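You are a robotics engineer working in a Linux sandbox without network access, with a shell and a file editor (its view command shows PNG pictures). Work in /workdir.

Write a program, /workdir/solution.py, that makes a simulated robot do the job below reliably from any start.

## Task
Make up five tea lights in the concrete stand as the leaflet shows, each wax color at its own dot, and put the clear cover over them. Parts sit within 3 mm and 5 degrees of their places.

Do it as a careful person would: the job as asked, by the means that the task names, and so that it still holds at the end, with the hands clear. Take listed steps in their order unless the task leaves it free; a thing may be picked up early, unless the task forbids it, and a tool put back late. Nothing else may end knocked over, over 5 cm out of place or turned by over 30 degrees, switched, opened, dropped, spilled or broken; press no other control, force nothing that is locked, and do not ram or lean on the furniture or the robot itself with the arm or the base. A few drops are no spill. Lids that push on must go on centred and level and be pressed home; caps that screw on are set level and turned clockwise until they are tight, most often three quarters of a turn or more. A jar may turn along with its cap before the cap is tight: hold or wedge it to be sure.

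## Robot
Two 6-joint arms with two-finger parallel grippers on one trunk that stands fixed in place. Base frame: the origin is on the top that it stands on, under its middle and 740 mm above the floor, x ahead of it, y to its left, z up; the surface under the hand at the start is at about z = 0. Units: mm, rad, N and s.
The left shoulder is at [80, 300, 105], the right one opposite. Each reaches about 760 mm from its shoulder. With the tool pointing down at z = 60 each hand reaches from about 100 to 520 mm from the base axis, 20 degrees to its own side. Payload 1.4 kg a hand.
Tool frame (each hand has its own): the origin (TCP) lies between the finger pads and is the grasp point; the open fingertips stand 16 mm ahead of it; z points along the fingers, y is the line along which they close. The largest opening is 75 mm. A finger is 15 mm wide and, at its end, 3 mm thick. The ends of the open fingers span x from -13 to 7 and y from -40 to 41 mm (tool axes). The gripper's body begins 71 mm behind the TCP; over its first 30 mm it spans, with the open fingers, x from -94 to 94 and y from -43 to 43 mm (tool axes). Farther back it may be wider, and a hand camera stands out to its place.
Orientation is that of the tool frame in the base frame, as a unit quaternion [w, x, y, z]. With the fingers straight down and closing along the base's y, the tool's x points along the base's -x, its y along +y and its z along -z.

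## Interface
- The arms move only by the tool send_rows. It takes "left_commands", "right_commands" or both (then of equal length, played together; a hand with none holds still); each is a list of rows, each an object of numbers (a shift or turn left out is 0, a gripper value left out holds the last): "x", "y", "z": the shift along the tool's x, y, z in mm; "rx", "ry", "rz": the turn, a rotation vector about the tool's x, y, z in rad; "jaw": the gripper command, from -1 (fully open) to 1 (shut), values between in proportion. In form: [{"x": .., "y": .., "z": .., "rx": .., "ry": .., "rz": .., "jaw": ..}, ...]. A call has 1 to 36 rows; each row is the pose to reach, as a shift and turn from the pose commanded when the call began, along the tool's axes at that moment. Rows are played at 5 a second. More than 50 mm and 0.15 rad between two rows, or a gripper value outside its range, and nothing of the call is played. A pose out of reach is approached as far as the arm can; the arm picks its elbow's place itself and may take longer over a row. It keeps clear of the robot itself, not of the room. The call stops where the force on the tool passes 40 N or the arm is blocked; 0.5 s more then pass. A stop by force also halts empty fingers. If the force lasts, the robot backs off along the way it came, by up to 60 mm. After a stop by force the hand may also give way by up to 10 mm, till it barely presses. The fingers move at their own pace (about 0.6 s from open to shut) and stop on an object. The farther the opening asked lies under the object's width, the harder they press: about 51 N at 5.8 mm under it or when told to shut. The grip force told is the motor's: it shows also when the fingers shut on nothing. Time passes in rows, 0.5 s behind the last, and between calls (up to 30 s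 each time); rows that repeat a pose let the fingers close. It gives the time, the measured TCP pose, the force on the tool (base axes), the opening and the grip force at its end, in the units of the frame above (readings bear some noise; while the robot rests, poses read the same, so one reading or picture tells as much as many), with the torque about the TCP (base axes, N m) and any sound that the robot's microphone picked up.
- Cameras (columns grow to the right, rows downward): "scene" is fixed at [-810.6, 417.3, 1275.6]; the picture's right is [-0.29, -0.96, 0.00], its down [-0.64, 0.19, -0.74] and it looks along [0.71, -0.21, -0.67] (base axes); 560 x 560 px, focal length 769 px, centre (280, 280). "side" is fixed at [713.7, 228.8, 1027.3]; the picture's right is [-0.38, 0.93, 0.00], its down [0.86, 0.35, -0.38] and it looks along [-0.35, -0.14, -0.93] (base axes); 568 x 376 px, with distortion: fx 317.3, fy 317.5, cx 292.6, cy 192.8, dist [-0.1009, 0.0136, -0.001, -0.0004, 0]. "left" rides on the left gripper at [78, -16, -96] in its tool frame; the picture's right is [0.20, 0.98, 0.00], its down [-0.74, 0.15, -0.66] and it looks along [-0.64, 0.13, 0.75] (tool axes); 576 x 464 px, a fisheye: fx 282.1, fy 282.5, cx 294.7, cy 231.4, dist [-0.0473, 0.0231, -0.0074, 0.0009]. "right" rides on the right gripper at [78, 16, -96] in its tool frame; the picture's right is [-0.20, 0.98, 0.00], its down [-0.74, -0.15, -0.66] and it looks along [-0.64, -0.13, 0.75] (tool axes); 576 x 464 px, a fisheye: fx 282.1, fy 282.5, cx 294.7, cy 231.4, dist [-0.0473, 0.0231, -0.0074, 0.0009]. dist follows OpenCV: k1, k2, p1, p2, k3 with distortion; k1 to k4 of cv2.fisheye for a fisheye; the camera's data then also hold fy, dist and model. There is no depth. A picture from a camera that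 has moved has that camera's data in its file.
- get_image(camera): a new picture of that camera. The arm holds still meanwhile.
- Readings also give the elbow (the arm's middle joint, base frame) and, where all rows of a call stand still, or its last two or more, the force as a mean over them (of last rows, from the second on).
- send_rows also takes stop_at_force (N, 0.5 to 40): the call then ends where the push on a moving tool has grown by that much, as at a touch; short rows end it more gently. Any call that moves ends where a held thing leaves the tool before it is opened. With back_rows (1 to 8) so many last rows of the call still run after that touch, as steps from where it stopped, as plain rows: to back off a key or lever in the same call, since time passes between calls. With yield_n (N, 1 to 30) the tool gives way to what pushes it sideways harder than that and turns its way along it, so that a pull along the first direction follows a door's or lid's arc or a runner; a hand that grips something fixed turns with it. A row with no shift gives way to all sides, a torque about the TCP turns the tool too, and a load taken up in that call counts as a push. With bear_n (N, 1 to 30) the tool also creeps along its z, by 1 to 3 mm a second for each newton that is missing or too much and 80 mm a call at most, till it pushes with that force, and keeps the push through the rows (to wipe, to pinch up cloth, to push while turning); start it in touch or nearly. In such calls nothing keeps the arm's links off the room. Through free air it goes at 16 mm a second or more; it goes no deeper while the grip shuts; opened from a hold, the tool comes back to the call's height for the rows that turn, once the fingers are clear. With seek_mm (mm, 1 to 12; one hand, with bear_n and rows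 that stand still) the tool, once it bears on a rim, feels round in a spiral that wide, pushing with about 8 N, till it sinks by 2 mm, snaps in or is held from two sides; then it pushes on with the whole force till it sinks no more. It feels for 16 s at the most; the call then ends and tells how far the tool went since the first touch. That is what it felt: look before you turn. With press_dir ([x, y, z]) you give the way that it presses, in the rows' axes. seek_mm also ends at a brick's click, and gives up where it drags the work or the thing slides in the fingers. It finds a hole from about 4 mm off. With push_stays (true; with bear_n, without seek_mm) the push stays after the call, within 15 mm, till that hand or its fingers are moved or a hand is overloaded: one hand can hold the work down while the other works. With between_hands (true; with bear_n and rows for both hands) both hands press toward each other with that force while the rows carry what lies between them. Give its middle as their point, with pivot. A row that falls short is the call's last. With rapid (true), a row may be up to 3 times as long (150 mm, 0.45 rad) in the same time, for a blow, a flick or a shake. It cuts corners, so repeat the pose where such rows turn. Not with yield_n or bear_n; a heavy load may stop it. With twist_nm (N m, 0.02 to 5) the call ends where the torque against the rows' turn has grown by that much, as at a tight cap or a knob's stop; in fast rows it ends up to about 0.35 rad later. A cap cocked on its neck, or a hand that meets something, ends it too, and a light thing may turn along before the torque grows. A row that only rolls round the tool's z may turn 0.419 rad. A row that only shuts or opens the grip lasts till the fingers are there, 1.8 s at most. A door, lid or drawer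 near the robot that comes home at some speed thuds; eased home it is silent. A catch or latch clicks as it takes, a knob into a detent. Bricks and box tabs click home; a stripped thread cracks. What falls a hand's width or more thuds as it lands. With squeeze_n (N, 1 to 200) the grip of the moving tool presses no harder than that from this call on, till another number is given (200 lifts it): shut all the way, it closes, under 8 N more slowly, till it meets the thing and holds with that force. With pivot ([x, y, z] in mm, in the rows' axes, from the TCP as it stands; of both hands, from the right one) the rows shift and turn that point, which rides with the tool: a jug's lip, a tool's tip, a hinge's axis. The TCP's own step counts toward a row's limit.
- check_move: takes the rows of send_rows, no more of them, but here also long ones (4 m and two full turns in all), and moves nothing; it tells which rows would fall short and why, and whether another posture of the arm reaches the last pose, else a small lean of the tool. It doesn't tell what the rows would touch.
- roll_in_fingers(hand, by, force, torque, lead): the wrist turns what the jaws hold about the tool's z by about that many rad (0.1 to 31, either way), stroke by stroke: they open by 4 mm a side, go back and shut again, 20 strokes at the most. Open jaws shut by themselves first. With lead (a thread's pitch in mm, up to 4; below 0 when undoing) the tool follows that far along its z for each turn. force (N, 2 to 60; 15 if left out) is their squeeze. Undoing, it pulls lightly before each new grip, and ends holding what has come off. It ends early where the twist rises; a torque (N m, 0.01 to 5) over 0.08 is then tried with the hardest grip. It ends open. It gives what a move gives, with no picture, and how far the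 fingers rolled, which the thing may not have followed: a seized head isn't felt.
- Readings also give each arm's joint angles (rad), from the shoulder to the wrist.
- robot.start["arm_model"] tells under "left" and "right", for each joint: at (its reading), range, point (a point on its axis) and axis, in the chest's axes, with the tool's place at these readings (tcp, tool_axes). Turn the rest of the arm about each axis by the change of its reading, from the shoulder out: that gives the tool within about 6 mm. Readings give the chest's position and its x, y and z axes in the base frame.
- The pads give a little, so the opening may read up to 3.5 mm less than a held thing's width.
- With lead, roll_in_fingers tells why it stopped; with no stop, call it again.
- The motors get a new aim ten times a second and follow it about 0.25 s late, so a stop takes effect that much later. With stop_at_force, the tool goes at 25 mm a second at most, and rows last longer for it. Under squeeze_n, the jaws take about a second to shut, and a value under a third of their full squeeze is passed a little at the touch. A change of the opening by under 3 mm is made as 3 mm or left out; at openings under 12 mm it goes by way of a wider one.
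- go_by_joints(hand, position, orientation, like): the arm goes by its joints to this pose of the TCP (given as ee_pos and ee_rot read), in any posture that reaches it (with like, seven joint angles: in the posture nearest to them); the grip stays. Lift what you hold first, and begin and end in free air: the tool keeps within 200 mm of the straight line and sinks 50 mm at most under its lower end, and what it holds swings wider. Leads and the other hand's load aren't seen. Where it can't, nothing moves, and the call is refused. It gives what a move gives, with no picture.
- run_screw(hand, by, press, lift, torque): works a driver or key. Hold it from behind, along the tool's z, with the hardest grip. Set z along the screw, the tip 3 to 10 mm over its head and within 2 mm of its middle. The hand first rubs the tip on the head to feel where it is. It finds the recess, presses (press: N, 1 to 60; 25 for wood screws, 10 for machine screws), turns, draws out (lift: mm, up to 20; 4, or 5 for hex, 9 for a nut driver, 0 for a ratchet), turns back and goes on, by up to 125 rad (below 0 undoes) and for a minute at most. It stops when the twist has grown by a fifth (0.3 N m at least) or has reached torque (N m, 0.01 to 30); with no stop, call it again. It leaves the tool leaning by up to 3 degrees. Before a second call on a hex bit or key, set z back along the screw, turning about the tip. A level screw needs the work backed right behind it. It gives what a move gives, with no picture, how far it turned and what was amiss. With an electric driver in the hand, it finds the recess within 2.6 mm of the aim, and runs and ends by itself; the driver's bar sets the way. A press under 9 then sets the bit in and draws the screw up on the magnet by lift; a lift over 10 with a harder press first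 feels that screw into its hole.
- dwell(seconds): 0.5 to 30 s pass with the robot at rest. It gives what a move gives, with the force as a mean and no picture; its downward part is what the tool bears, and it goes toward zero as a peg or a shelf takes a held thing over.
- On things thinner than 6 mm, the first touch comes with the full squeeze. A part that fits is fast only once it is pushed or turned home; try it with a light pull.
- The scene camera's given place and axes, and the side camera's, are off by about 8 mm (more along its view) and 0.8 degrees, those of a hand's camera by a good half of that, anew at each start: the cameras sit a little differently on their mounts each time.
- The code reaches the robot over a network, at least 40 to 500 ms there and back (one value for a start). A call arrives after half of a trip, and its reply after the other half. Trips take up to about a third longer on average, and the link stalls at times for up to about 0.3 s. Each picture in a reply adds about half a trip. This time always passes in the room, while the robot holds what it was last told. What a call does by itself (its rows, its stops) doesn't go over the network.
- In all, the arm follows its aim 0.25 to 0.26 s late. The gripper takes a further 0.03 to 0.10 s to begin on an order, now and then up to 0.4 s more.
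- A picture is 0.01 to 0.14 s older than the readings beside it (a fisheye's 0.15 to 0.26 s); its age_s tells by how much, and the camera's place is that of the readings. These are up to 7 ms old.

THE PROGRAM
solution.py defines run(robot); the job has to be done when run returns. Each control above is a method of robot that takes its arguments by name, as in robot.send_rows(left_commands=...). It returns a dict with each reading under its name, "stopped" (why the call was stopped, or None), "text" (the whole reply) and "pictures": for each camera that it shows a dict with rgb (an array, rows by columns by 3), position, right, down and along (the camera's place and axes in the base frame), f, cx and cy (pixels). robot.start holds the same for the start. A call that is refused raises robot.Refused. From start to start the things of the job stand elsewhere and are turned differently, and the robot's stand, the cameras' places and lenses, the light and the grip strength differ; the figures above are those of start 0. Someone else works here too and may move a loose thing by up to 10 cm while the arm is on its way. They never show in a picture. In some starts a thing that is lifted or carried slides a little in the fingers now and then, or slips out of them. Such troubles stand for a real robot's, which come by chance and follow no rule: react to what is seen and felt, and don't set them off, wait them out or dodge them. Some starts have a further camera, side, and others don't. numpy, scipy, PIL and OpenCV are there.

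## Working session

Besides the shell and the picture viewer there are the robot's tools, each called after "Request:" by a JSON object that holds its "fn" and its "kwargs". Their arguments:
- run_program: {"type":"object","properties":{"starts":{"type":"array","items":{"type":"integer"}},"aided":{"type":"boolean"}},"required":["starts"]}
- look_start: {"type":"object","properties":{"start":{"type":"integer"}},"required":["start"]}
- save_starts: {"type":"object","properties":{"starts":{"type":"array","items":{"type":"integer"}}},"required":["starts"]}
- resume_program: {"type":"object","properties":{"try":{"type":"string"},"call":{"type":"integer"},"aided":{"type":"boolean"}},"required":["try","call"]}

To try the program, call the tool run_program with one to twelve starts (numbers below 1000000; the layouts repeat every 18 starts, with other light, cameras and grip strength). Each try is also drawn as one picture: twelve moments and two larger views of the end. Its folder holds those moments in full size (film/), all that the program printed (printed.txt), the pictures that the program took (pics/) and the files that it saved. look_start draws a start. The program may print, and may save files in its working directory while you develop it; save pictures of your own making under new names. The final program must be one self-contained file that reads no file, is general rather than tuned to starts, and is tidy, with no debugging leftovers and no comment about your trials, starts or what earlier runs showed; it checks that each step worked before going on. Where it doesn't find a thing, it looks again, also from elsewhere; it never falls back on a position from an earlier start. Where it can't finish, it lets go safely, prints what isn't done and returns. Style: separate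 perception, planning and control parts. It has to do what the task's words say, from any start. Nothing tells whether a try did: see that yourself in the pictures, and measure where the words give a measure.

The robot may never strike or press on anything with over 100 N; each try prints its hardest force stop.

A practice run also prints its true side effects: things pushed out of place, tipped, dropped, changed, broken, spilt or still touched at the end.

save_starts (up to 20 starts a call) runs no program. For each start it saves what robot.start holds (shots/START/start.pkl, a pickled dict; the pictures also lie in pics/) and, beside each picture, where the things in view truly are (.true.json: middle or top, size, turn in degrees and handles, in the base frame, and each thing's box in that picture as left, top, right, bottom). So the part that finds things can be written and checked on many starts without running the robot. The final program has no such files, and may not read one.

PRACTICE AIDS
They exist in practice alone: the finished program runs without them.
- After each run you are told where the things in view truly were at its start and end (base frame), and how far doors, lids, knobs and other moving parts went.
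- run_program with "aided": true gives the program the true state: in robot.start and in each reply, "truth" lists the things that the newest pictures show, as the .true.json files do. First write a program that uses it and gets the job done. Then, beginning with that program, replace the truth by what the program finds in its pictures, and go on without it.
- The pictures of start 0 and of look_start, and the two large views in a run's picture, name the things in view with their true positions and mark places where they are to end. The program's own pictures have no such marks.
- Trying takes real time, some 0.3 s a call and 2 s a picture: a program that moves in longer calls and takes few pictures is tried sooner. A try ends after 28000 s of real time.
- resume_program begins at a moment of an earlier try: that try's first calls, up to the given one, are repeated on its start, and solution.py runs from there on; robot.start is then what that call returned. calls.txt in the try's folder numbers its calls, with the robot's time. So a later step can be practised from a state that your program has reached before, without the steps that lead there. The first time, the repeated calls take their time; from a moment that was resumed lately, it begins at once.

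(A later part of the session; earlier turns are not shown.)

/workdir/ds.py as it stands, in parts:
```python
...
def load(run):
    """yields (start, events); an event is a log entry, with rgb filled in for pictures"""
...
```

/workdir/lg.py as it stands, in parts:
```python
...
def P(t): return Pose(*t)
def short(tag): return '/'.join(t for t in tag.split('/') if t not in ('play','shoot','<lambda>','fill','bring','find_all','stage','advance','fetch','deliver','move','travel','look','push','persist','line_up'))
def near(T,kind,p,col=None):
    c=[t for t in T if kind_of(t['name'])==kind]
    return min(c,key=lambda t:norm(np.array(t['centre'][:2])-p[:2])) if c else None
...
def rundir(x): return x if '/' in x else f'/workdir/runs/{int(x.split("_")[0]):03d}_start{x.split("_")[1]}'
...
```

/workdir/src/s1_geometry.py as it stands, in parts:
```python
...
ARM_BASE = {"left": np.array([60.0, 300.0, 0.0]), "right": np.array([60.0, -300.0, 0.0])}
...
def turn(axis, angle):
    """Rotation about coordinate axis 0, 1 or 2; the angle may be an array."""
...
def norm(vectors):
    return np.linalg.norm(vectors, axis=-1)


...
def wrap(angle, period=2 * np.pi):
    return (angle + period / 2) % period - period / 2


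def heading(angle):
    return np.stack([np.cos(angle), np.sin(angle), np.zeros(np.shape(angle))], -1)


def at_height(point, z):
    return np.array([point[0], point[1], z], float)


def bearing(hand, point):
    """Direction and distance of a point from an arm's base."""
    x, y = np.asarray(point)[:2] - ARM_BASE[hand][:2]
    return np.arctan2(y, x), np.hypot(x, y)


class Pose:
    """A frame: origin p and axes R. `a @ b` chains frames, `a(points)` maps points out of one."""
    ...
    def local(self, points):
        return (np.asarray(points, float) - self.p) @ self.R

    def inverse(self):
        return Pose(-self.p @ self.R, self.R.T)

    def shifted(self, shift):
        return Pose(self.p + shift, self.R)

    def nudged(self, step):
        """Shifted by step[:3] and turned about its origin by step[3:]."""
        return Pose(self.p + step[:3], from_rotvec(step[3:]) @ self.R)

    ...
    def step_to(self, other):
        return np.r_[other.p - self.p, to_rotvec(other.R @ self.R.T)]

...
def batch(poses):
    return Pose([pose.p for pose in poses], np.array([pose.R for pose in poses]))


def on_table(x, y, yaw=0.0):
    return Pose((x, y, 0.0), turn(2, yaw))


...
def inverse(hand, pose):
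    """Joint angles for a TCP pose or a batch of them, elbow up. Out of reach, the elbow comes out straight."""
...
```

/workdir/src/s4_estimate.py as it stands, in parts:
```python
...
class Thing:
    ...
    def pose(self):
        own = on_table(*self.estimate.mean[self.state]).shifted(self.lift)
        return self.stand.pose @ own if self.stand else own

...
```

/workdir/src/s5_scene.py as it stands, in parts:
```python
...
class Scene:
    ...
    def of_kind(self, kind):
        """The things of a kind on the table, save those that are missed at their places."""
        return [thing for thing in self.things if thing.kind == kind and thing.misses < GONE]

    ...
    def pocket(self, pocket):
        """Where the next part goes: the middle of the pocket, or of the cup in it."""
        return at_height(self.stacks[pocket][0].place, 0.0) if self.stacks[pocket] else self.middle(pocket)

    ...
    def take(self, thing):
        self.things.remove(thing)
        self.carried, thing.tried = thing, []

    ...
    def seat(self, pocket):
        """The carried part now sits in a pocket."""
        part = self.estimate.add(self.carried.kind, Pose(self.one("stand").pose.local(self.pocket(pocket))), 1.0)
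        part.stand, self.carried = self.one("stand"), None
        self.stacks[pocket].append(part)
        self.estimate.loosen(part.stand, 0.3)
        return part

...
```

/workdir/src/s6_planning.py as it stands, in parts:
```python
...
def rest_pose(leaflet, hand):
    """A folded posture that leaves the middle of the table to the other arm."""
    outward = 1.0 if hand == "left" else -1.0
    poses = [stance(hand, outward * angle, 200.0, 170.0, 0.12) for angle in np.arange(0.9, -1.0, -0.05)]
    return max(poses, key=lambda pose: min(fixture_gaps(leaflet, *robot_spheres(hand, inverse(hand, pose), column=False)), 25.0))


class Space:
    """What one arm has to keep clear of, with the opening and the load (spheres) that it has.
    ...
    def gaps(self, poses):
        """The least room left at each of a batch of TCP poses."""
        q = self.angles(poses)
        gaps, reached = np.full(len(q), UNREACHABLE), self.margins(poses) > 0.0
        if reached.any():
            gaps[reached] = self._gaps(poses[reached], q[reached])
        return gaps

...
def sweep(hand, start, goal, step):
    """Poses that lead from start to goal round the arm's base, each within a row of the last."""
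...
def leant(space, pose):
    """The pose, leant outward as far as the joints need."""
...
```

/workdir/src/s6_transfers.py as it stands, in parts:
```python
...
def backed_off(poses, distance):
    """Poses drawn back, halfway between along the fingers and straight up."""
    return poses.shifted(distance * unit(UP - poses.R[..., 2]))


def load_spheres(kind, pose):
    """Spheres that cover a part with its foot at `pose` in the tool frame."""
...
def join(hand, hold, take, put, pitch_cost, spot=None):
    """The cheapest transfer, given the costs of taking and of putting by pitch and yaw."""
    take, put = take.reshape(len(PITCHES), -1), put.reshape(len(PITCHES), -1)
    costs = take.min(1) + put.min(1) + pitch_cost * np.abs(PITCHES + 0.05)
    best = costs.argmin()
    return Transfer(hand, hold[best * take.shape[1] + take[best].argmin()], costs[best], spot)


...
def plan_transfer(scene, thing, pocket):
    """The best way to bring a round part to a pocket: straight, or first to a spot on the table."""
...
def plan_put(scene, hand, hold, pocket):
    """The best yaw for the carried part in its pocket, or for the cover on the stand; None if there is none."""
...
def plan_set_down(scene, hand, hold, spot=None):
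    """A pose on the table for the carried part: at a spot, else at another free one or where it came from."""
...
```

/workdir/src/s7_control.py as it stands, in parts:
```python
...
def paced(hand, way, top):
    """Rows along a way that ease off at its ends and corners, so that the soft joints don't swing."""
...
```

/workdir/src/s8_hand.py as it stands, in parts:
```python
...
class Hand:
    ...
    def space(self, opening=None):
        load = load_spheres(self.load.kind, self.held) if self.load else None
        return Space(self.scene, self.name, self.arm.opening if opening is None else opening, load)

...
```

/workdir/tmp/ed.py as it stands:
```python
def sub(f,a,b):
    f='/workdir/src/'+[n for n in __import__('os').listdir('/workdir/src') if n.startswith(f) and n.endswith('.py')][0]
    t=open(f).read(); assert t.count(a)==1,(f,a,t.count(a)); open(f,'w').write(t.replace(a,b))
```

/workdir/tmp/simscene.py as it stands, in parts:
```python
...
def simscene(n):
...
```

```bash
cd /workdir
cat src/s3_edges.py; sed -n 165,215p src/s1_geometry.py
```

```text
from s2_pictures import *  # dev
# ======================================================================================
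# Perception, part 2: outlines of the parts, and their fit to the edges in a picture
# ======================================================================================

BRIGHT, DARK, COLOURED, SHINY = range(4)  # how the inner side of an edge differs from the outer; shiny: in any way


@dataclass
class Outline:
    """Points on edges, in a thing's own frame. Seen from the camera, the inner side is on their left."""
    points: np.ndarray
    tangents: np.ndarray
    look: np.ndarray
    group: np.ndarray

    def __add__(self, other):
        return Outline(np.vstack([self.points, other.points]), np.vstack([self.tangents, other.tangents]),
                       np.r_[self.look, other.look], np.r_[self.group, other.group + self.group.max(initial=0) + 1])

    def __getitem__(self, chosen):
        return Outline(self.points[chosen], self.tangents[chosen], self.look[chosen], self.group[chosen])

    def __len__(self):
        return len(self.points)


def circle(centre, radius, look, count=40):
    angles = np.arange(count) * 2 * np.pi / count
    return Outline(centre + radius * heading(angles), heading(angles + np.pi / 2), np.full(count, look), np.zeros(count, int))


def lines(starts, ends, look, step, inset=2.0):
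    """Straight edges, each a group of its own, leaving out `inset` at their ends."""
    outline = circle(UP, 0.0, look, 0)
    for start, end in zip(np.asarray(starts, float), np.asarray(ends, float)):
        length = norm(end - start)
        if length > 2 * inset:
            count = int((length - 2 * inset) / step) + 1
            points = start + np.outer(inset + (np.arange(count) + 0.5) * (length - 2 * inset) / count, unit(end - start))
            outline += Outline(points, np.tile(unit(end - start), (count, 1)), np.full(count, look), np.zeros(count, int))
    return outline


def rectangle(half, z):
    return np.c_[np.array([[1, 1], [-1, 1], [-1, -1], [1, -1]]) * half, np.full(4, z)]


def unhidden(outline, eye, cylinders):
    """The part of an outline that no upright cylinder (x, y, top, radius) hides."""
    seen = np.ones(len(outline), bool)
    start = outline.points
    for *centre, top, radius in cylinders:
        way = ((eye - start) * (top - start[:, 2:]) / (eye[2] - start[:, 2:]))[:, :2]
        share = np.clip(((centre - start[:, :2]) * way).sum(1) / ((way**2).sum(1) + 1e-9), 0.0, 1.0)
        seen &= (start[:, 2] >= top) | (norm(start[:, :2] + share[:, None] * way - centre) > radius)
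    return outline[seen]


def seen_through(outline, eye, centre, radius):
    """The part of an outline that shows through a level round opening above it."""
    crossings = outline.points + (eye - outline.points) * (centre[2] - outline.points[:, 2:]) / (eye[2] - outline.points[:, 2:])
    return outline[norm(crossings - centre) < radius]


def part_outline(kind, eye, seated=False):
    """The telling edges of a cup, wick or wax blank, where their rounded rims show them."""
    if kind == "cup":
        return circle(21.5 * UP, 20.5, SHINY)
    if kind == "wick":
        disc = unhidden(circle(0.6 * UP, 7.1, SHINY if seated else BRIGHT, 24), eye, [(0.0, 0.0, HEIGHT[kind], 2.0)])
        if not seated:
            return disc
        side = unit(np.cross(UP, eye))
        whole = disc + lines([3.0 * UP + side, 30.0 * UP - side], [30.0 * UP + side, 3.0 * UP - side], SHINY, 1.5, 0.0)
        in_cup = whole.points[:, 2] < 20.0
        return seen_through(whole[in_cup], eye, 20.0 * UP, RADIUS["cup"] - 2.0) + whole[~in_cup]
    upper, lower = circle(18.8 * UP, 17.95, COLOURED), circle(UP, 17.7, COLOURED)
    facing = unit(lower.points[:, :2]) @ eye[:2] - RADIUS[kind]
    if seated:
        return upper[facing < 0.0]
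    return upper[facing < 0.0] + lower[facing > 0.0] + circle(19.35 * UP, 2.0, DARK, 12)


def stand_outline(eye, filled):
    """The stand's edges, and those of its pockets, of which some may be `filled`."""
    block, ledge, foot = rectangle(BLOCK, HEIGHT["stand"]), rectangle(OUTLINE - 0.3, LEDGE - 0.3), rectangle(OUTLINE, 0.3)
    outline = circle(UP, 0.0, BRIGHT, 0)
    for k in range(4):
        outward = unit(np.cross(block[k] - block[k - 1], UP))
        lean = (eye - block[k]) @ outward / (eye[2] - block[k, 2])
        step = 3.0 if k % 2 == 0 else 4.5
        if lean < 0.05:
            rim = block if lean < -0.3 else ledge
            outline += lines([rim[k - 1]], [rim[k]], BRIGHT, step)
        elif lean > 0.2:
            outline += lines([block[k - 1]], [block[k]], BRIGHT, step) + lines([foot[k - 1]], [foot[k]], SHINY, 2 * step)
    for along, level in zip(POCKETS, filled):
        outline += circle([along, 0.0, HEIGHT["stand"] - 1.0], POCKET_RADIUS, DARK, 24)
        if not level:
            dot = circle([along, 0.0, FLOOR], DOT_RADIUS, COLOURED, 20)
            outline += seen_through(dot, eye, np.array([along, 0.0, HEIGHT["stand"]]), POCKET_RADIUS - 2.5)
    cups = [(along, 0.0, FLOOR + HEIGHT["cup"], RADIUS["cup"] + 0.7) for along, level in zip(POCKETS, filled) if level]
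    return unhidden(outline, eye, cups)


def cover_outline(eye):
    """The clear cover shows sharp edges only where a wall faces the camera and its top is seen steeply."""
    top = rectangle(OUTLINE - 0.3, HEIGHT["cover"])
    near = [k for k in range(4) if (eye - top[k]) @ unit(np.cross(top[k] - top[k - 1], UP)) > 0.12 * (eye[2] - top[k, 2])]
    outline = lines(np.roll(top, 1, 0)[near], top[near], BRIGHT, 3.0, 4.0)
    return outline[eye[2] - HEIGHT["cover"] > 0.55 * norm(outline.points - eye)]


def finger_outline(opening):
    one, other = ((FINGER + [0.0, opening / 2, 0.0]) * [1, side, 1] for side in (-1, 1))
    one[0], other[0] = (0.7 * finger[0] + 0.3 * finger[1] for finger in (one, other))
    return lines(one[:-1], one[1:], DARK, 3.5, 0.9) + lines(other[1:], other[:-1], DARK, 3.5, 0.9)


@dataclass
class Fit:
    """A fitted pose, the edges that bear it out, and the shares of the outline seen and borne out."""
    pose: Pose
    outline: Outline
    pixels: np.ndarray
    normals: np.ndarray
    seen: float
    support: float
    weakest: float = 0.0  # the support of the group of edges that has the least


def projected(view, outline, pose):
    """An outline's pixels, its outward normals there and how the pixels move as the pose is nudged."""
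    points = pose(outline.points)
    pixels = view.camera.project(points)
    shifts = np.stack([view.camera.project(points + 0.01 * axis) - pixels for axis in np.eye(3)], -1) / 0.01
    along = (shifts @ (outline.tangents @ pose.R.T)[..., None])[..., 0]
    turns = np.cross((points - pose.p)[:, None], shifts)
    return pixels, unit(along[:, ::-1] * [-1.0, 1.0]), np.concatenate([shifts, turns], -1)


def edge_strength(look, brightening, colouring):
    """How well the rise of brightness and of colourfulness, outward across an edge, suits its look."""
    shiny = np.maximum(np.maximum(-brightening, 0.7 * brightening), -colouring)
    return np.select([look == BRIGHT, look == DARK, look == COLOURED], [-brightening, brightening, -colouring], shiny)


def search(view, outline, pose, reach, swing=0.0):
    """The pose, shifted level by up to `reach` and turned by up to `swing`, that suits the edges best."""
    outline = outline[::len(outline) // 160 + 1]
    pixels, normals, moves = projected(view, outline, pose)
    steps = [np.linspace(-limit, limit, 2 * min(int(limit * np.median(norm(moves[..., k])) / 1.6 + 0.9), most) + 1)
             for k, limit, most in ((0, reach, 25), (1, reach, 25), (5, swing, 8))]
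    steps = grid(*steps).reshape(-1, 3)
    shifted = pixels + np.einsum("npk,sk->snp", moves[..., [0, 1, 5]], steps)

    def strengths(outward):
        slopes = view.colours(shifted + outward * normals, view.slopes)
        return edge_strength(outline.look, (slopes[..., :2] * normals).sum(-1), (slopes[..., 2:] * normals).sum(-1))

    scores = strengths(0.0).mean(1) - 0.06 * (steps[:, :2] ** 2).sum(1) / reach**2
    if (outline.look == SHINY).all():
        scores -= 0.7 * strengths(4.0).mean(1)
    x, y, yaw = steps[scores.argmax()]
    return pose.nudged(np.array([x, y, 0.0, 0.0, 0.0, yaw]))


def edge_offsets(view, outline, pixels, normals, reach):
    """How far along each normal the strongest fitting edge (of shiny things, the outermost) lies, and which are distinct."""
    offsets = np.arange(-reach - 2.0, reach + 2.01, 0.5)
    along = np.linspace(-0.8, 0.8, 3)[:, None, None, None] * normals[:, None, ::-1] * [-1.0, 1.0]
    layers = view.colours(pixels[:, None] + offsets[:, None] * normals[:, None] + along, view.layers).mean(0)
    rise = gaussian_filter1d(layers, 1.5, axis=1, order=1)[:, 3:-3] * 2.0
    strength = edge_strength(outline.look[:, None], rise[..., 0], rise[..., 1])
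    least = 0.8 + 0.02 * layers[..., 0].mean(1)
    inner = strength[:, 1:-1]
    crests = (inner >= np.maximum(strength[:, :-2], strength[:, 2:])) & (inner > np.maximum(least, 0.3 * inner.max(1))[:, None])
    outermost = (crests * np.arange(inner.shape[1])).argmax(1)
    rows, peak = np.arange(len(pixels)), np.where(outline.look == SHINY, outermost, inner.argmax(1)) + 1
    before, at, after = (strength[rows, peak + k] for k in (-1, 0, 1))
    distinct = (at >= np.maximum(before, after)) & (at > least)
    between = np.clip(0.25 * (before - after) / (before - 2 * at + after - 1e-6), -0.5, 0.5)
    return offsets[peak + 3] + between, distinct


def fit(view, outline, pose, spread, reaches=(3.0, 2.0, 1.5)):
    """Fits a pose that is near already; `spread` tells how free its three shifts and three turns are."""
    whole = max(len(outline), 1)
    outline = outline[view.shows(pose(outline.points))]
    if len(outline) < 6:
        return Fit(pose, outline[:0], np.zeros((0, 2)), np.zeros((0, 2)), 0.0, 0.0)
    step = np.zeros(6)
    for reach in reaches:
        pixels, normals, moves = projected(view, outline, pose.nudged(step))
        offsets, distinct = edge_offsets(view, outline, pixels, normals, reach)
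        slopes = np.einsum("np,npk->nk", normals, moves)
        change = np.zeros(6)
        for scale in (reach / 2, reach / 3, 0.5):
            weights = distinct / (1 + ((offsets - slopes @ change) / scale) ** 2) / 0.7**2
            change = np.linalg.solve(slopes.T @ (slopes * weights[:, None]) + np.diag(1 / np.square(spread)),
                                     slopes.T @ (weights * offsets) - step / np.square(spread))
        step = step + change
    good = distinct & (np.abs(offsets - slopes @ change) < 1.0)
    groups = [good[outline.group == group] for group in np.unique(outline.group)]
    return Fit(pose.nudged(step), outline[good], (pixels + offsets[:, None] * normals)[good], normals[good],
               len(outline) / whole, good.mean(), min((group.mean() for group in groups if len(group) > 7), default=0.0))


def fit_fingers(view, tool, opening):
    """Fits the hand's own fingers, which show how its camera sits on it."""
    outline = finger_outline(opening)
    fits = [fit(view, outline, search(view, outline, tool.shifted(rise * UP), 14.0), [5.0] * 3 + [0.007] * 3)
            for rise in np.arange(-16.0, 16.1, 2.0)]
    return max(fits, key=lambda found: found.support)
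    tool = wrist @ turn(0, q[..., 4]) @ turn(2, q[..., 5])
    shoulder = ARM_BASE[hand] + column @ [20.0, 0.0, 105.0]
    elbow = shoulder + UPPER_ARM * upper[..., 2]
    pitch_joint = elbow + fore @ FOREARM
    centre = pitch_joint + WRIST * wrist[..., 2]
    tcp = centre + tool @ WRIST_TO_TCP
    return (shoulder, elbow, pitch_joint, centre, tcp), (upper, fore, wrist, wrist, tool)


def forward(hand, q):
    origins, axes = link_frames(hand, q)
    return Pose(origins[-1], axes[-1])


def inverse(hand, pose):
    """Joint angles for a TCP pose or a batch of them, elbow up. Out of reach, the elbow comes out straight."""
    x, y, z = np.moveaxis(pose.p - pose.R @ WRIST_TO_TCP - ARM_BASE[hand], -1, 0)
    base = np.arctan2(y, x)
    axes = turn(2, -base) @ pose.R
    side = -np.arcsin(np.clip(axes[..., 1, 2], -1.0, 1.0))
    slope = np.arctan2(axes[..., 0, 2], axes[..., 2, 2]) % (2 * np.pi)
    rest = turn(0, -side) @ turn(1, -slope) @ axes
    out = np.hypot(x, y) - 20.0 - WRIST * np.sin(slope)
    rise = z - 105.0 - WRIST * np.cos(slope)
    fore = norm(FOREARM)
    bend = np.arccos(np.clip((out**2 + rise**2 - UPPER_ARM**2 - fore**2) / (2 * UPPER_ARM * fore), -1.0, 1.0))
    shoulder = np.arctan2(out, rise) - np.arctan2(fore * np.sin(bend), UPPER_ARM + fore * np.cos(bend))
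    elbow = bend + np.arctan2(-FOREARM[0], FOREARM[2])
    roll = np.arctan2(rest[..., 1, 0], rest[..., 0, 0])
    return np.stack([base, shoulder, elbow, slope - shoulder - elbow, side, roll], -1)


def joint_margin(q):
    return np.minimum(q - JOINT_RANGE[:, 0], JOINT_RANGE[:, 1] - q).min(-1)


def gravity_torques(hand, q):
    """Rough weight torques (N m) on shoulder, elbow, wrist pitch and wrist yaw."""
    (shoulder, elbow, pitch_joint, centre, _), (upper, _, wrist, _, tool) = link_frames(hand, q)
    masses = [(1.5, (shoulder + elbow) / 2), (1.0, (elbow + pitch_joint) / 2), (0.9, centre),
              (0.6, centre + 70.0 * tool[..., 2])]
    joints = [(shoulder, upper[..., 1]), (elbow, upper[..., 1]), (pitch_joint, upper[..., 1]), (centre, wrist[..., 0])]
    torques = []
    for first, (origin, axis) in enumerate(joints):
        lever = sum(mass * (place - origin) for mass, place in masses[first:])
        torques.append(9.81e-3 * (lever[..., 0] * axis[..., 1] - lever[..., 1] * axis[..., 0]))
    return np.stack(torques, -1)


def arm_spheres(hand, q):
    """Centres and radii of spheres that cover the arm from the shoulder to the gripper's neck."""
```

```bash
cd /workdir/tmp && cat ed.py && python3 - <<'E'
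from ed import sub
sub('s7_control','''    steps = np.array([pose.step_to(then) for pose, then in itertools.pairwise(way)])
''','''    way = [pose.nudged(k / 8 * pose.step_to(then)) for pose, then in itertools.pairwise(way) for k in range(8)] + way[-1:]
    steps = np.array([pose.step_to(then) for pose, then in itertools.pairwise(way)])
''')
sub('s6_planning','''def route(space, start, goal, step=30.0):
    """Poses of a clear way from start to goal, as low and direct as there is one, or None."""
    hand = space.hand

    def stop_over(pose, height, reach):
        angle, out = bearing(hand, pose.p)
        return leant(space, Pose(at_height(ARM_BASE[hand] + min(out, reach) * heading(angle), height), pose.R))

    ends = np.maximum(space.gaps(batch([start, goal])), -60.0)
    if ends[1] < -6.0:
        return None
    top = max(start.p[2], goal.p[2])
    best, best_spare = None, -TRAVEL_GAP / 2
    for rise, reach in [(None, None), *itertools.product((0.0, 20.0, 50.0, 100.0, 170.0), (np.inf, 500.0, 380.0, 260.0))]:
        stops = [] if rise is None else [stop_over(pose, top + rise, reach) for pose in (start, goal)]
        poses = [leant(space, pose) for origin, stop in itertools.pairwise([start, *stops, goal])
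                 if norm(origin.step_to(stop)) > 1e-3 for pose in sweep(hand, origin, stop, step)] or [goal]
''','''def detours(space, start, goal):
    """Lists of poses to pass between start and goal, the lowest and most direct first."""
    def stop_over(pose, height, reach=np.inf):
        angle, out = bearing(space.hand, pose.p)
        return leant(space, Pose(at_height(ARM_BASE[space.hand] + min(out, reach) * heading(angle), height), pose.R))

    def lifted(pose):
        """The farther the arm is stretched, the more it sags and swings on its way."""
        lowest = (pose(space.centres)[:, 2] - space.radii).min()
        lift = TALLEST + TRAVEL_GAP + 0.12 * max(bearing(space.hand, pose.p)[1] - 330.0, 0.0) - lowest
        return stop_over(pose, pose.p[2] + lift) if lift > 2.0 else pose

    for first, last in ((lifted(start), lifted(goal)), (start, goal)):
        yield [first, last]
        for rise, reach in itertools.product((0.0, 20.0, 50.0, 100.0, 170.0), (np.inf, 500.0, 380.0, 260.0)):
            yield [first, *(stop_over(pose, max(first.p[2], last.p[2]) + rise, reach) for pose in (start, goal)), last]


def route(space, start, goal, step=30.0):
    """Poses of a clear way from start to goal, or None."""
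    ends = np.maximum(space.gaps(batch([start, goal])), -60.0)
    if ends[1] < -6.0:
        return None
    best, best_spare = None, -TRAVEL_GAP / 2
    for stops in detours(space, start, goal):
        poses = [leant(space, pose) for origin, stop in itertools.pairwise([start, *stops, goal])
                 if norm(origin.step_to(stop)) > 1e-3 for pose in sweep(space.hand, origin, stop, step)] or [goal]
''')
sub('s6_planning','''TRAVEL_GAP = 12.0
''','''TALLEST = 43.0  # a wick in the stand
TRAVEL_GAP = 12.0
''')
E
grep -n "JOINT_RANGE =" -A2 ../src/s1_geometry.py; cat r2.py | head -60
```

```text
def sub(f,a,b):
    f='/workdir/src/'+[n for n in __import__('os').listdir('/workdir/src') if n.startswith(f) and n.endswith('.py')][0]
    t=open(f).read(); assert t.count(a)==1,(f,a,t.count(a)); open(f,'w').write(t.replace(a,b))
46:JOINT_RANGE = np.array([[-2.3, 2.3], [-1.45, 2.0], [0.27, 2.95], [-1.5, 1.5], [-1.4, 1.4], [-2.0, 2.0]])
47-FULL_OPENING = 75.0
48-FINGERTIP = 16.0
from simscene import *
import time
def pl(p): return f'{p.hand[0]}{np.degrees(np.arccos(-p.hold.R[2,2])):.0f}/{p.cost:.1f}{("F" if abs(p.hold.R[2,1])>.1 else "R")+"%d,%d"%tuple(p.spot[:2]) if p.spot is not None else ""}' if p else 'NONE'
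for n in map(int,sys.argv[1:]) if sys.argv[1:] else range(18):
    sc=simscene(n); t=time.time(); print(n,end=' ')
    for lev,kind in enumerate(LAYERS):
        print('|',end='')
        for k,th in enumerate(sorted(sc.of_kind(kind),key=lambda t:norm(t.place-sc.one('stand').place))):
            p=plan_transfer(sc,th,k); print(pl(p),end=' ')
            sc.take(th); sc.seat(k)
    if sc.one('cover'):
        p=plan_cover(sc,sc.one('cover')); print('cover',pl(p),end=' ')
    print(round(time.time()-t))
```

```bash
cd /workdir/tmp && cat simscene.py | head -40; cat > r5.py <<'E'
"""routes offline: rest -> over part -> over pocket, rows and lowest heights"""
from simscene import *
from s9_job import *
import time
for n in map(int,sys.argv[1:]):
    sc=simscene(n); t=time.time(); out=[]
    for kind in LAYERS:
        for k,th in enumerate(sorted(sc.of_kind(kind),key=lambda t:norm(t.place-sc.one('stand').place))):
            p=plan_transfer(sc,th,k); h=p.hand
            hold=p.hold.shifted(th.place); sp=Space(sc,h,OPEN_FOR[kind],ahead=True)
            tips=p.hold([0,0,FINGERTIP])[2]-abs(p.hold.R[2,1])*OPEN_FOR[kind]/2
            a=rest_pose(sc.leaflet,h); w1=route(sp,a,leant(sp,backed_off(hold,50-tips)))
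            sc.take(th); held=p.hold.inverse(); sp=Space(sc,h,3.,load_spheres(kind,held),ahead=True); b=leant(sp,hold.shifted(53*UP))
            if p.spot is None: goal=Pose(sc.pocket(k)+CARRY_HEIGHT[kind]*UP,turn(2,plan_put(sc,h,p.hold,k)))@p.hold
            else: goal=plan_set_down(sc,h,p.hold,p.spot).shifted(50*UP)@p.hold
            w2=route(sp,b,leant(sp,goal))
            rows=lambda s,w: len(paced(h,[s]+w,1.)) if w else 'NONE'
            out.append(f"r{bearing(h,th.place)[1]:.0f}:{rows(a,w1)},{rows(b,w2)}/"+(f"{max((x@held).p[2] for x in w2):.0f}" if w2 else ''))
            sc.seat(k)
    print(n,' '.join(out),round(time.time()-t))
E
PYTHONPATH=$PYTHONPATH:/workdir:/workdir/src; (python3 r5.py 0 1 4 6 & python3 r5.py 7 8 11 17 & python3 r5.py 3 5 12 & wait)
```

```text
"""dev: a Scene filled from the layout's true places"""
import sys; sys.path.insert(0,'/workdir')
from lg import *
LAY=pickle.load(open('/workdir/layouts.pkl','rb'))
def simscene(n):
    s=pickle.load(open(f'/workdir/shots/{n}/start.pkl','rb')); est=Estimate({h:rpose(s,h) for h in HANDS},{h:Camera(s['pictures'][h]) for h in HANDS}); sc=Scene(s,est)
    L=LAY[n%18]
    for k,c,x,y,yaw in L['things']:
        if k is None: continue
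        t=est.add(k,on_table(x,y,np.radians(yaw)),1.); sc.things.append(t)
    sc.looks+=1; sc.grey_looks+=sc.table&(CELLS[...,1]<520)&(CELLS[...,0]<800)&(CELLS[...,0]>0)
    return sc
3 r262:24,18/56 r137:14,27/56 r295:14,21/56 r472:23,35/71 r407:20,33/64 r369:24,18/60 r118:13,18/56 r409:25,19/65 r225:27,17/56 r309:27,13/56 r336:26,31/57 r470:34,31/74 r339:30,17/58 r540:33,25/82 r411:27,50/76 14
5 r293:16,20/56 r352:18,20/58 r492:25,31/74 r455:22,27/69 r582:30,25/86 r240:18,18/56 r445:24,26/70 r316:29,17/56 r321:31,20/56 r164:27,21/56 r174:24,19/57 r186:26,13/57 r266:28,13/57 r365:26,25/61 r432:24,34/54 16
12 r374:24,15/61 r176:15,20/56 r226:13,24/56 r382:18,28/62 r488:26,41/73 r341:24,15/57 r213:24,17/56 r461:24,27/72 r128:23,17/56 r556:29,27/83 r147:18,24/58 r269:24,29/57 r563:37,24/53 r418:27,22/67 r367:31,16/61 17
7 r343:19,21/67 r491:27,19/74 r264:14,17/57 r499:25,57/75 r696:41,31/99 r278:18,23/66 r510:28,44/78 r193:18,17/59 r274:24,14/57 r444:27,26/70 r373:30,31/67 r276:28,29/64 r158:24,19/60 r478:28,44/75 r191:14,32/77 17
8 r338:24,26/74 r569:26,22/84 r557:31,22/83 r623:32,25/91 r692:41,28/98 r407:27,49/72 r453:28,14/71 r487:39,17/75 r225:12,20/58 r266:28,17/62 r409:28,43/73 r230:19,26/68 r167:25,24/63 r172:28,25/65 r385:28,NONE/ 34
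11 r425:20,26/75 r447:24,18/79 r602:26,30/88 r759:34,36/106 r728:42,37/103 r415:21,23/76 r258:16,29/71 r208:13,22/66 r663:34,30/96 r663:28,32/96 r317:20,32/77 r587:32,20/88 r248:17,25/67 r234:20,23/73 r231:17,21/58 23
17 r301:16,17/63 r488:24,23/73 r623:30,27/91 r604:29,25/89 r643:30,26/92 r174:26,20/62 r488:34,24/75 r248:23,15/56 r154:26,18/56 r362:53,39/235 r145:14,21/63 r367:26,24/61 r189:23,17/57 r303:44,27/57 r377:23,35/74 17
0 r512:27,17/82 r437:22,19/78 r612:32,31/90 r647:28,34/94 r758:35,34/105 r560:33,17/83 r395:20,47/75 r427:30,17/70 r260:20,24/71 r611:27,26/89 r459:22,21/81 r431:25,20/79 r358:23,29/76 r358:22,19/66 r190:17,25/62 32
1 r435:24,18/74 r540:28,22/80 r612:27,24/90 r596:31,31/88 r716:33,27/101 r224:12,23/67 r438:23,29/69 r564:32,24/84 r275:19,28/65 r616:34,30/90 r394:23,29/68 r320:23,22/73 r209:18,18/60 r364:24,17/61 r202:21,24/64 30
4 r250:19,21/64 r498:25,21/75 r605:32,27/89 r697:41,31/99 r630:29,24/92 r232:22,27/66 r194:16,19/63 r561:30,25/83 r399:35,20/64 r460:29,33/72 r494:39,71/77 r308:18,21/64 r387:30,17/64 r257:26,15/59 r231:17,30/76 14
6 r450:25,22/83 r526:27,20/79 r598:31,30/88 r640:25,19/53 r723:33,28/102 r500:31,95/85 r270:14,26/74 r352:23,25/74 r236:13,21/65 r276:19,15/62 r488:33,87/82 r343:19,23/75 r475:25,16/75 r207:15,22/66 r238:19,18/63 20
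```

```bash
cd /workdir/tmp && export PYTHONPATH=$PYTHONPATH:/workdir:/workdir/src; cat > r6.py <<'E'
from simscene import *
from s9_job import *
n,idx=map(int,sys.argv[1:3]); sc=simscene(n); i=0
for kind in LAYERS:
    for k,th in enumerate(sorted(sc.of_kind(kind),key=lambda t:norm(t.place-sc.one('stand').place))):
        if i==idx:
            p=plan_transfer(sc,th,k); h=p.hand; hold=p.hold.shifted(th.place)
            sc.take(th); held=p.hold.inverse(); sp=Space(sc,h,3.,load_spheres(kind,held),ahead=True); b=leant(sp,hold.shifted(53*UP))
            if p.spot is None: goal=Pose(sc.pocket(k)+CARRY_HEIGHT[kind]*UP,turn(2,plan_put(sc,h,p.hold,k)))@p.hold
            else: goal=plan_set_down(sc,h,p.hold,p.spot).shifted(50*UP)@p.hold
            goal=leant(sp,goal); print(h,b.p.round(),inverse(h,b).round(2),goal.p.round(),inverse(h,goal).round(2),sp.gaps(batch([b,goal])).round(1))
            for stops in list(detours(sp,b,goal))[:22:7]:
                poses=[leant(sp,pose) for o,s in itertools.pairwise([b,*stops,goal]) if norm(o.step_to(s))>1e-3 for pose in sweep(h,o,s,30.)]
                print(sp.gaps(batch(poses)).round().astype(int).tolist())
            sys.exit()
        sc.take(th); sc.seat(k); i+=1
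E
python3 r6.py 8 14; python3 r6.py 12 12; python3 r6.py 6 3; python3 r6.py 17 9
```

```text
left [ 28. -83.  82.] [-1.53  0.54  1.32  1.3   0.05 -1.11] [238. -32.  83.] [-1.2   0.51  1.37  1.29 -0.05  1.1 ] [3.2 9.6]
[3, -2, -6, -8, -5, 0, 9, 19, 17, 16, 15, 16, 18, 20, 19, 20, 21, 23, 25, 27, 23, 19, 18, 18, 10]
[3, -2, -7, -9, -8, -3, 5, 13, 24, 29, 27, 27, 27, 28, 30, 33, 33, 37, 37, 34, 35, 37, 39, 39, 39, 18, 10]
[3, -2, -8, -10, -10, -10, -8, -3, 6, 17, 27, 39, 51, 63, 63, 63, 64, 65, 67, 70, 70, 74, 76, 81, 83, 88, 92, 98, 93, 68, 43, 18, 10]
[-4, -8, -10, -7, -2, 7, 17, 18, 16, 16, 17, 13, 10, 10, 11, 13, 15, 18, 21, 16, 11, 9, 10]
right [144. 252.  73.] [ 1.27  1.08  0.48  1.24 -0.74 -1.12] [172.  41.  70.] [ 1.25 -0.13  2.33  0.16 -0.   -0.  ] [ 6.6 48. ]
[2, -1, 16, 33, 52, 71, 70, 64, 61, 63, 61, 58, 48]
[2, -1, 12, 31, 55, 80, 99, 83, 87, 91, 95, 98, 100, 101, 100, 100, 100, 93, 80, 58, 48]
[2, -1, 5, 20, 33, 39, 55, 70, 84, 97, 110, 120, 120, 120, 119, 115, 108, 101, 94, 83, 58, 48]
[23, 40, 50, 50, 49, 48, 47, 49, 48, 48]
right [ 668. -192.   78.] [ 0.26  1.09  0.49  1.04  0.04 -1.5 ] [ 384. -109.   75.] [0.75 0.59 1.34 1.24 0.52 0.06] [ 9.9 47.1]
[11, 12, 18, 22, 25, 28, 31, 34, 36, 38, 40, 42, 43, 45, 46, 47, 47]
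[11, 12, 19, 24, 29, 33, 36, 32, 29, 26, 38, 48, 48, 48, 48, 48, 47, 47, 47, 47, 47, 47, 47, 47, 47, 47, 47]
[11, 12, 16, 20, 22, 25, 27, 30, 32, 34, 37, 38, 40, 41, 43, 44, 45, 46, 47, 48, 49, 50, 50, 49, 49, 48, 47, 47]
[16, 20, 24, 27, 30, 33, 25, 20, 21, 30, 43, 44, 46, 47]
left [ 44. -60.  93.] [-1.62  0.52  1.29  1.33  0.    0.05] [290. 173.  88.] [-0.61  0.1   1.87  1.17  0.    0.65] [16.2 15. ]
[19, 9, 1, -14, -30, -35, -38, -38, -17, 9, 37, 45, 31, 23, 23, 15]
[19, 24, 13, 6, -5, -19, -28, -29, -24, -5, 17, 40, 63, 51, 47, 47, 23, 15]
[19, 22, 25, 29, 32, 35, 24, 16, 8, 7, 5, 5, 15, 30, 50, 72, 79, 80, 81, 85, 75, 49, 23, 15]
[8, 1, -18, -35, -40, -44, -43, -20, 7, 35, 38, 25, 15, 15]
```

```bash
cd /workdir/tmp && export PYTHONPATH=$PYTHONPATH:/workdir:/workdir/src; python3 - <<'E'
from ed import sub
sub('s6_planning','''    for first, last in ((lifted(start), lifted(goal)), (start, goal)):
        yield [first, last]
        for rise, reach in itertools.product((0.0, 20.0, 50.0, 100.0, 170.0), (np.inf, 500.0, 380.0, 260.0)):
            yield [first, *(stop_over(pose, max(first.p[2], last.p[2]) + rise, reach) for pose in (start, goal)), last]
''','''    first, last = lifted(start), lifted(goal)
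    top, swing = max(first.p[2], last.p[2]), turn(2, bearing(space.hand, goal.p)[0] - bearing(space.hand, start.p)[0])
    yield [first, last]
    for rise in (0.0, 20.0, 50.0, 100.0, 170.0):
        for reach in (np.inf, 500.0, 380.0, 260.0):
            stops = [stop_over(pose, top + rise, reach) for pose in (start, goal)]
            yield [first, *stops, last]
            yield stops
        yield [first, stop_over(Pose(goal.p, swing @ start.R), top + rise), last]
        yield [first, stop_over(Pose(start.p, swing.T @ goal.R), top + rise), last]
    yield []
''')
E
(python3 r5.py 8 6 2 9 & python3 r5.py 12 17 10 13 & python3 r5.py 14 15 16 & wait)
```

```text
14 r259:17,16/61 r425:20,17/66 r519:26,24/78 r577:30,27/85 r620:27,26/91 r209:22,19/62 r219:25,19/58 r571:31,24/85 r277:28,16/56 r645:30,27/94 r318:25,28/63 r514:27,54/79 r480:27,43/75 r336:28,14/58 r296:16,31/77 18
15 r366:19,13/63 r287:15,15/59 r508:25,25/76 r600:29,26/88 r646:30,27/93 r445:30,17/70 r229:23,19/60 r417:35,24/66 r325:15,21/56 r374:33,19/61 r235:16,22/65 r191:19,23/62 r338:26,15/58 r163:23,17/57 r372:29,16/62 19
16 r276:21,14/59 r356:30,23/68 r409:33,20/64 r331:18,35/74 r262:17,44/78 r313:25,16/61 r425:23,50/69 r490:38,56/76 r255:26,17/61 r135:22,41/77 r308:20,32/75 r272:28,22/70 r229:17,21/66 r375:21,17/62 r482:26,22/75 14
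12 r374:24,15/61 r176:15,20/56 r226:13,24/56 r382:18,28/62 r488:26,41/73 r341:24,15/57 r213:24,17/56 r461:24,27/72 r128:23,17/56 r556:29,27/83 r147:18,24/58 r269:24,29/57 r563:37,31/85 r418:27,22/67 r367:31,16/61 14
17 r301:16,17/63 r488:24,23/73 r623:30,27/91 r604:29,25/89 r643:30,26/92 r174:26,20/62 r488:34,24/75 r248:23,15/56 r154:26,18/56 r362:53,39/235 r145:14,21/63 r367:26,24/61 r189:23,17/57 r303:44,27/57 r377:47,34/63 22
10 r352:17,21/64 r467:23,18/71 r401:19,20/64 r607:29,25/89 r573:26,36/85 r439:29,17/69 r129:19,20/59 r603:33,28/89 r393:34,21/63 r368:31,17/60 r262:16,20/64 r419:35,39/68 r320:27,15/57 r307:29,15/57 r217:27,14/57 17
13 r232:19,13/56 r169:21,17/56 r323:15,23/56 r189:11,28/56 r496:28,47/75 r407:22,18/65 r297:24,15/56 r355:20,15/59 r194:23,16/56 r386:19,22/63 r297:26,22/57 r101:14,16/57 r505:30,29/78 r444:25,25/81 r235:18,25/77 8
8 r338:24,26/74 r569:26,22/84 r557:31,22/83 r623:32,25/91 r692:41,28/98 r407:27,49/72 r453:28,14/71 r487:39,17/75 r225:12,20/58 r266:28,17/62 r409:28,43/73 r230:19,26/68 r167:25,24/63 r172:28,25/65 r385:49,40/64 30
6 r450:25,22/83 r526:27,20/79 r598:31,30/88 r640:34,32/91 r723:33,28/102 r500:31,95/85 r270:14,26/74 r352:23,25/74 r236:13,21/65 r276:19,15/62 r488:33,87/82 r343:19,23/75 r475:25,16/75 r207:15,22/66 r238:19,18/63 28
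2 r356:20,20/62 r282:16,17/59 r626:31,25/91 r430:20,36/67 r587:28,23/86 r255:21,25/65 r277:18,15/61 r192:16,17/58 r555:29,23/83 r316:28,13/56 r166:24,25/66 r255:26,28/62 r382:30,17/63 r443:28,30/71 r430:46,26/69 13
9 r343:19,21/67 r246:15,19/63 r518:26,21/78 r339:16,28/62 r616:29,25/90 r241:22,29/69 r192:20,26/66 r196:22,18/62 r418:26,26/66 r521:28,55/79 r294:19,25/70 r362:29,30/67 r455:28,47/72 r273:14,29/84 r384:34,18/63 10
```

```bash
cd /workdir && cat > tmp/q8.py <<'E'
"""q8.py run a b : belief vs truth of the carried part relative to the stand"""
import sys; sys.path.insert(0,'/workdir')
from lg import *
s,log=load(rundir(sys.argv[1])); a,b=map(int,sys.argv[2:4]); kind=sys.argv[4] if len(sys.argv)>4 else 'cup'; at=None
for e in log[a-1:b]:
    B=e['after']; T=e['reply'].get('truth',[]); h='left' if 'left_commands' in e['args'] or e['args'].get('camera')=='left' else 'right'
    S=on_table(*[x for x in B['things'] if x[0]=='stand'][0][2]); st=near(T,'stand',S.p)
    L=B['load'] and P(B['cam'][h])@P(B['load'][1]); at=L.p if L else P(B['tool'][h]).p if at is None else at
    c=near(T,kind,at); ST=st and on_table(*st['centre'][:2],S.yaw+wrap(np.radians(st['yaw'])-S.yaw,np.pi))
    print(e['no'],h[0],'PIC' if e['name']=='get_image' else '   ',short(e['tag'])[-22:].ljust(22),'tcp',S.local(P(B['tool'][h]).p).round(1),'op',B['opening'][h],'bel',L and (S.local(L(HEIGHT[kind]/2*UP)).round(1),round(np.degrees(np.arccos(L.R[2,2])))),'true',c and ST and (ST.local(c['centre']).round(1),c['tilt']))
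E
python3 tmp/q8.py 23_108 226 241 | sed 's/array//g'; python3 tmp/q8.py 23_113 138 166 | sed 's/array//g'
```

```text
226 r PIC put_in/sight           tcp [58.2 15.6 72.1] op 4.0 bel (([47.2,  1.7, 53.9]), 0) true (([47.2,  1.7, 54. ]), 2)
227 r     put_in/glide           tcp [58.8 14.5 52.2] op 4.0 bel (([47.8,  0.7, 34. ]), 0) true (([49.1, -0.4, 34. ]), 2)
228 r PIC put_in/sight           tcp [59.5 14.7 52. ] op 4.0 bel (([48.4,  0.9, 33.8]), 0) true (([49.1, -0.4, 34. ]), 2)
229 r     put_in/glide           tcp [59.9 14.3 54.5] op 4.0 bel (([49. ,  0.6, 36.1]), 0) true (([49.1, -0.4, 36. ]), 2)
230 r PIC put_in/sight           tcp [59.5 14.9 54.5] op 4.0 bel (([48.6,  1.1, 36.1]), 0) true (([49.1, -0.4, 36. ]), 2)
231 r     put_in/glide           tcp [58.8 14.1 51.1] op 4.0 bel (([47.7,  0.3, 32.8]), 0) true (([48.1, -0.4, 33. ]), 2)
232 r PIC put_in/sight           tcp [58.4 14.3 51. ] op 4.0 bel (([47.3,  0.6, 32.8]), 0) true (([48.1, -0.4, 33. ]), 2)
233 r     put_in/glide           tcp [58.7 14.3 42.9] op 3.5 bel (([47.8,  0.7, 24.5]), 0) true (([48.2,  0.6, 25. ]), 8)
234 r PIC put_in/sight           tcp [57.9 15.6 42.5] op 3.5 bel (([47. ,  1.9, 24.1]), 0) true (([48.2,  0.6, 25. ]), 8)
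235 r     put_in/glide           tcp [59.1 15.2 44.2] op 3.4 bel (([48.2,  1.5, 25.8]), 0) true (([50.1, -0.5, 27. ]), 10)
236 r PIC put_in/sight           tcp [59.3 14.9 44.1] op 3.4 bel (([48.4,  1.2, 25.7]), 0) true (([50.1, -0.5, 27. ]), 10)
237 r     leave/release/grip     tcp [59.3 14.6 43.2] op 13.4 bel None true (([49.2,  0.6, 25. ]), 14)
238 r     leave/withdraw         tcp [58.8 14.1 67.1] op 13.4 bel None true (([49.2,  0.6, 25. ]), 14)
239 r PIC leave/sees_seated      tcp [58.7 13.7 67. ] op 13.4 bel None true (([49.2,  0.6, 25. ]), 14)
240 r     pick/approach/go       tcp [-260.4  129.7   61.7] op 17.4 bel None true (([49.2,  0.6, 25. ]), 14)
241 r PIC pick/approach/sight    tcp [-260.5  129.    61.5] op 17.4 bel None true (([49.2,  0.6, 25. ]), 14)
138 l     put_in/go              tcp [105.9  19.9  71.2] op 2.8 bel (([99.4, -1.2, 54.1]), 0) true (([97.1,  1.3, 57. ]), 1)
139 l PIC put_in/sight           tcp [106.8  19.5  71.5] op 2.8 bel (([100.4,  -1.7,  54.5]), 1) true (([97.1,  1.3, 57. ]), 1)
140 l     put_in/glide           tcp [101.8  21.6  50.8] op 2.8 bel (([95. ,  0.5, 33.8]), 0) true (([91.5,  3. , 37. ]), 1)
141 l PIC put_in/sight           tcp [101.8  20.8  50.9] op 2.8 bel (([95. , -0.4, 33.8]), 0) true (([91.5,  3. , 37. ]), 1)
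142 l     put_in/glide           tcp [102.9  22.2  50.8] op 2.8 bel (([96. ,  1.2, 33.5]), 0) true (([93. ,  4.3, 37. ]), 1)
143 l PIC put_in/sight           tcp [103.   22.   50.8] op 2.8 bel (([96.2,  1. , 33.5]), 0) true (([93. ,  4.3, 37. ]), 1)
144 l     put_in/glide           tcp [103.2  20.4  43.4] op 2.8 bel (([96.4, -0.8, 26.3]), 0) true (([93.6,  2.2, 29. ]), 1)
145 l PIC put_in/sight           tcp [103.7  20.2  43.6] op 2.8 bel (([96.9, -1.1, 26.5]), 0) true (([93.6,  2.2, 29. ]), 1)
146 l     put_in/glide           tcp [104.1  20.2  43.7] op 2.8 bel (([97.4, -1.1, 26.7]), 0) true (([93.6,  2.2, 29. ]), 1)
147 l PIC put_in/sight           tcp [103.5  19.7  43.5] op 2.8 bel (([96.7, -1.6, 26.5]), 0) true (([93.6,  2.2, 29. ]), 1)
148 l     leave/release/grip     tcp [103.5  19.6  43.4] op 13.0 bel None true (([94.9,  0.7, 26. ]), 12)
149 l     leave/withdraw         tcp [99.4 25.5 63.2] op 13.0 bel None true (([95.6, -0.1, 25. ]), 13)
150 l PIC leave/sees_seated      tcp [99.9 25.2 63.4] op 13.0 bel None true (([95.6, -0.1, 25. ]), 13)
151 l     leave/sees_seated/go   tcp [82.  23.4 70.8] op 74.7 bel None true (([95.6, -0.1, 25. ]), 13)
152 l     eave/sees_seated/glide tcp [81.4 23.  70.3] op 74.7 bel None true (([95.6, -0.1, 25. ]), 13)
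153 l PIC leave/sees_seated      tcp [81.5 22.6 70.6] op 74.7 bel None true (([95.6, -0.1, 25. ]), 13)
154 l     leave/sees_seated/go   tcp [102.5  43.4  69.8] op 74.7 bel None true (([95.6, -0.1, 25. ]), 13)
155 l     eave/sees_seated/glide tcp [102.1  43.3  69.7] op 74.7 bel None true (([95.6, -0.1, 25. ]), 13)
156 l PIC leave/sees_seated      tcp [102.3  43.2  69.8] op 74.7 bel None true (([95.6, -0.1, 25. ]), 13)
157 l     leave/approach/go      tcp [96.9 28.4 73. ] op 17.4 bel None true (([95.6, -0.1, 25. ]), 13)
158 l PIC leave/approach/sight   tcp [96.7 28.3 73.1] op 17.4 bel None true (([95.6, -0.1, 25. ]), 13)
159 l     leave/approach/glide   tcp [100.7  23.   50.9] op 17.4 bel None true (([95.5, -1.5, 21. ]), 0)
160 l PIC leave/approach/sight   tcp [100.4  22.4  50.9] op 17.4 bel None true (([95.5, -1.5, 21. ]), 0)
161 l     leave/approach/glide   tcp [102.2  21.4  41.5] op 17.4 bel None true (([95.5, -1.5, 21. ]), 0)
162 l PIC leave/approach/sight   tcp [102.3  21.3  41.5] op 17.4 bel None true (([95.5, -1.5, 21. ]), 0)
163 l     leave/close_on/grip    tcp [104.1  19.5  43.1] op 2.2 bel (([97.7, -2. , 26. ]), 1) true (([95.6, -0.1, 24. ]), 10)
164 l     leave/withdraw         tcp [103.4  20.3  78.7] op 2.2 bel (([96.9, -1.1, 61.5]), 1) true (([94.9,  0.7, 60. ]), 10)
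165 l     set_down/put_down/go   tcp [199.5   9.5  77.9] op 2.2 bel (([192.8, -11.7,  60.6]), 0) true (([190.6, -11.4,  59. ]), 9)
166 l PIC set_down/put_down      tcp [199.6   8.8  78. ] op 2.2 bel (([192.9, -12.5,  60.8]), 1) true (([190.6, -11.4,  59. ]), 9)
```

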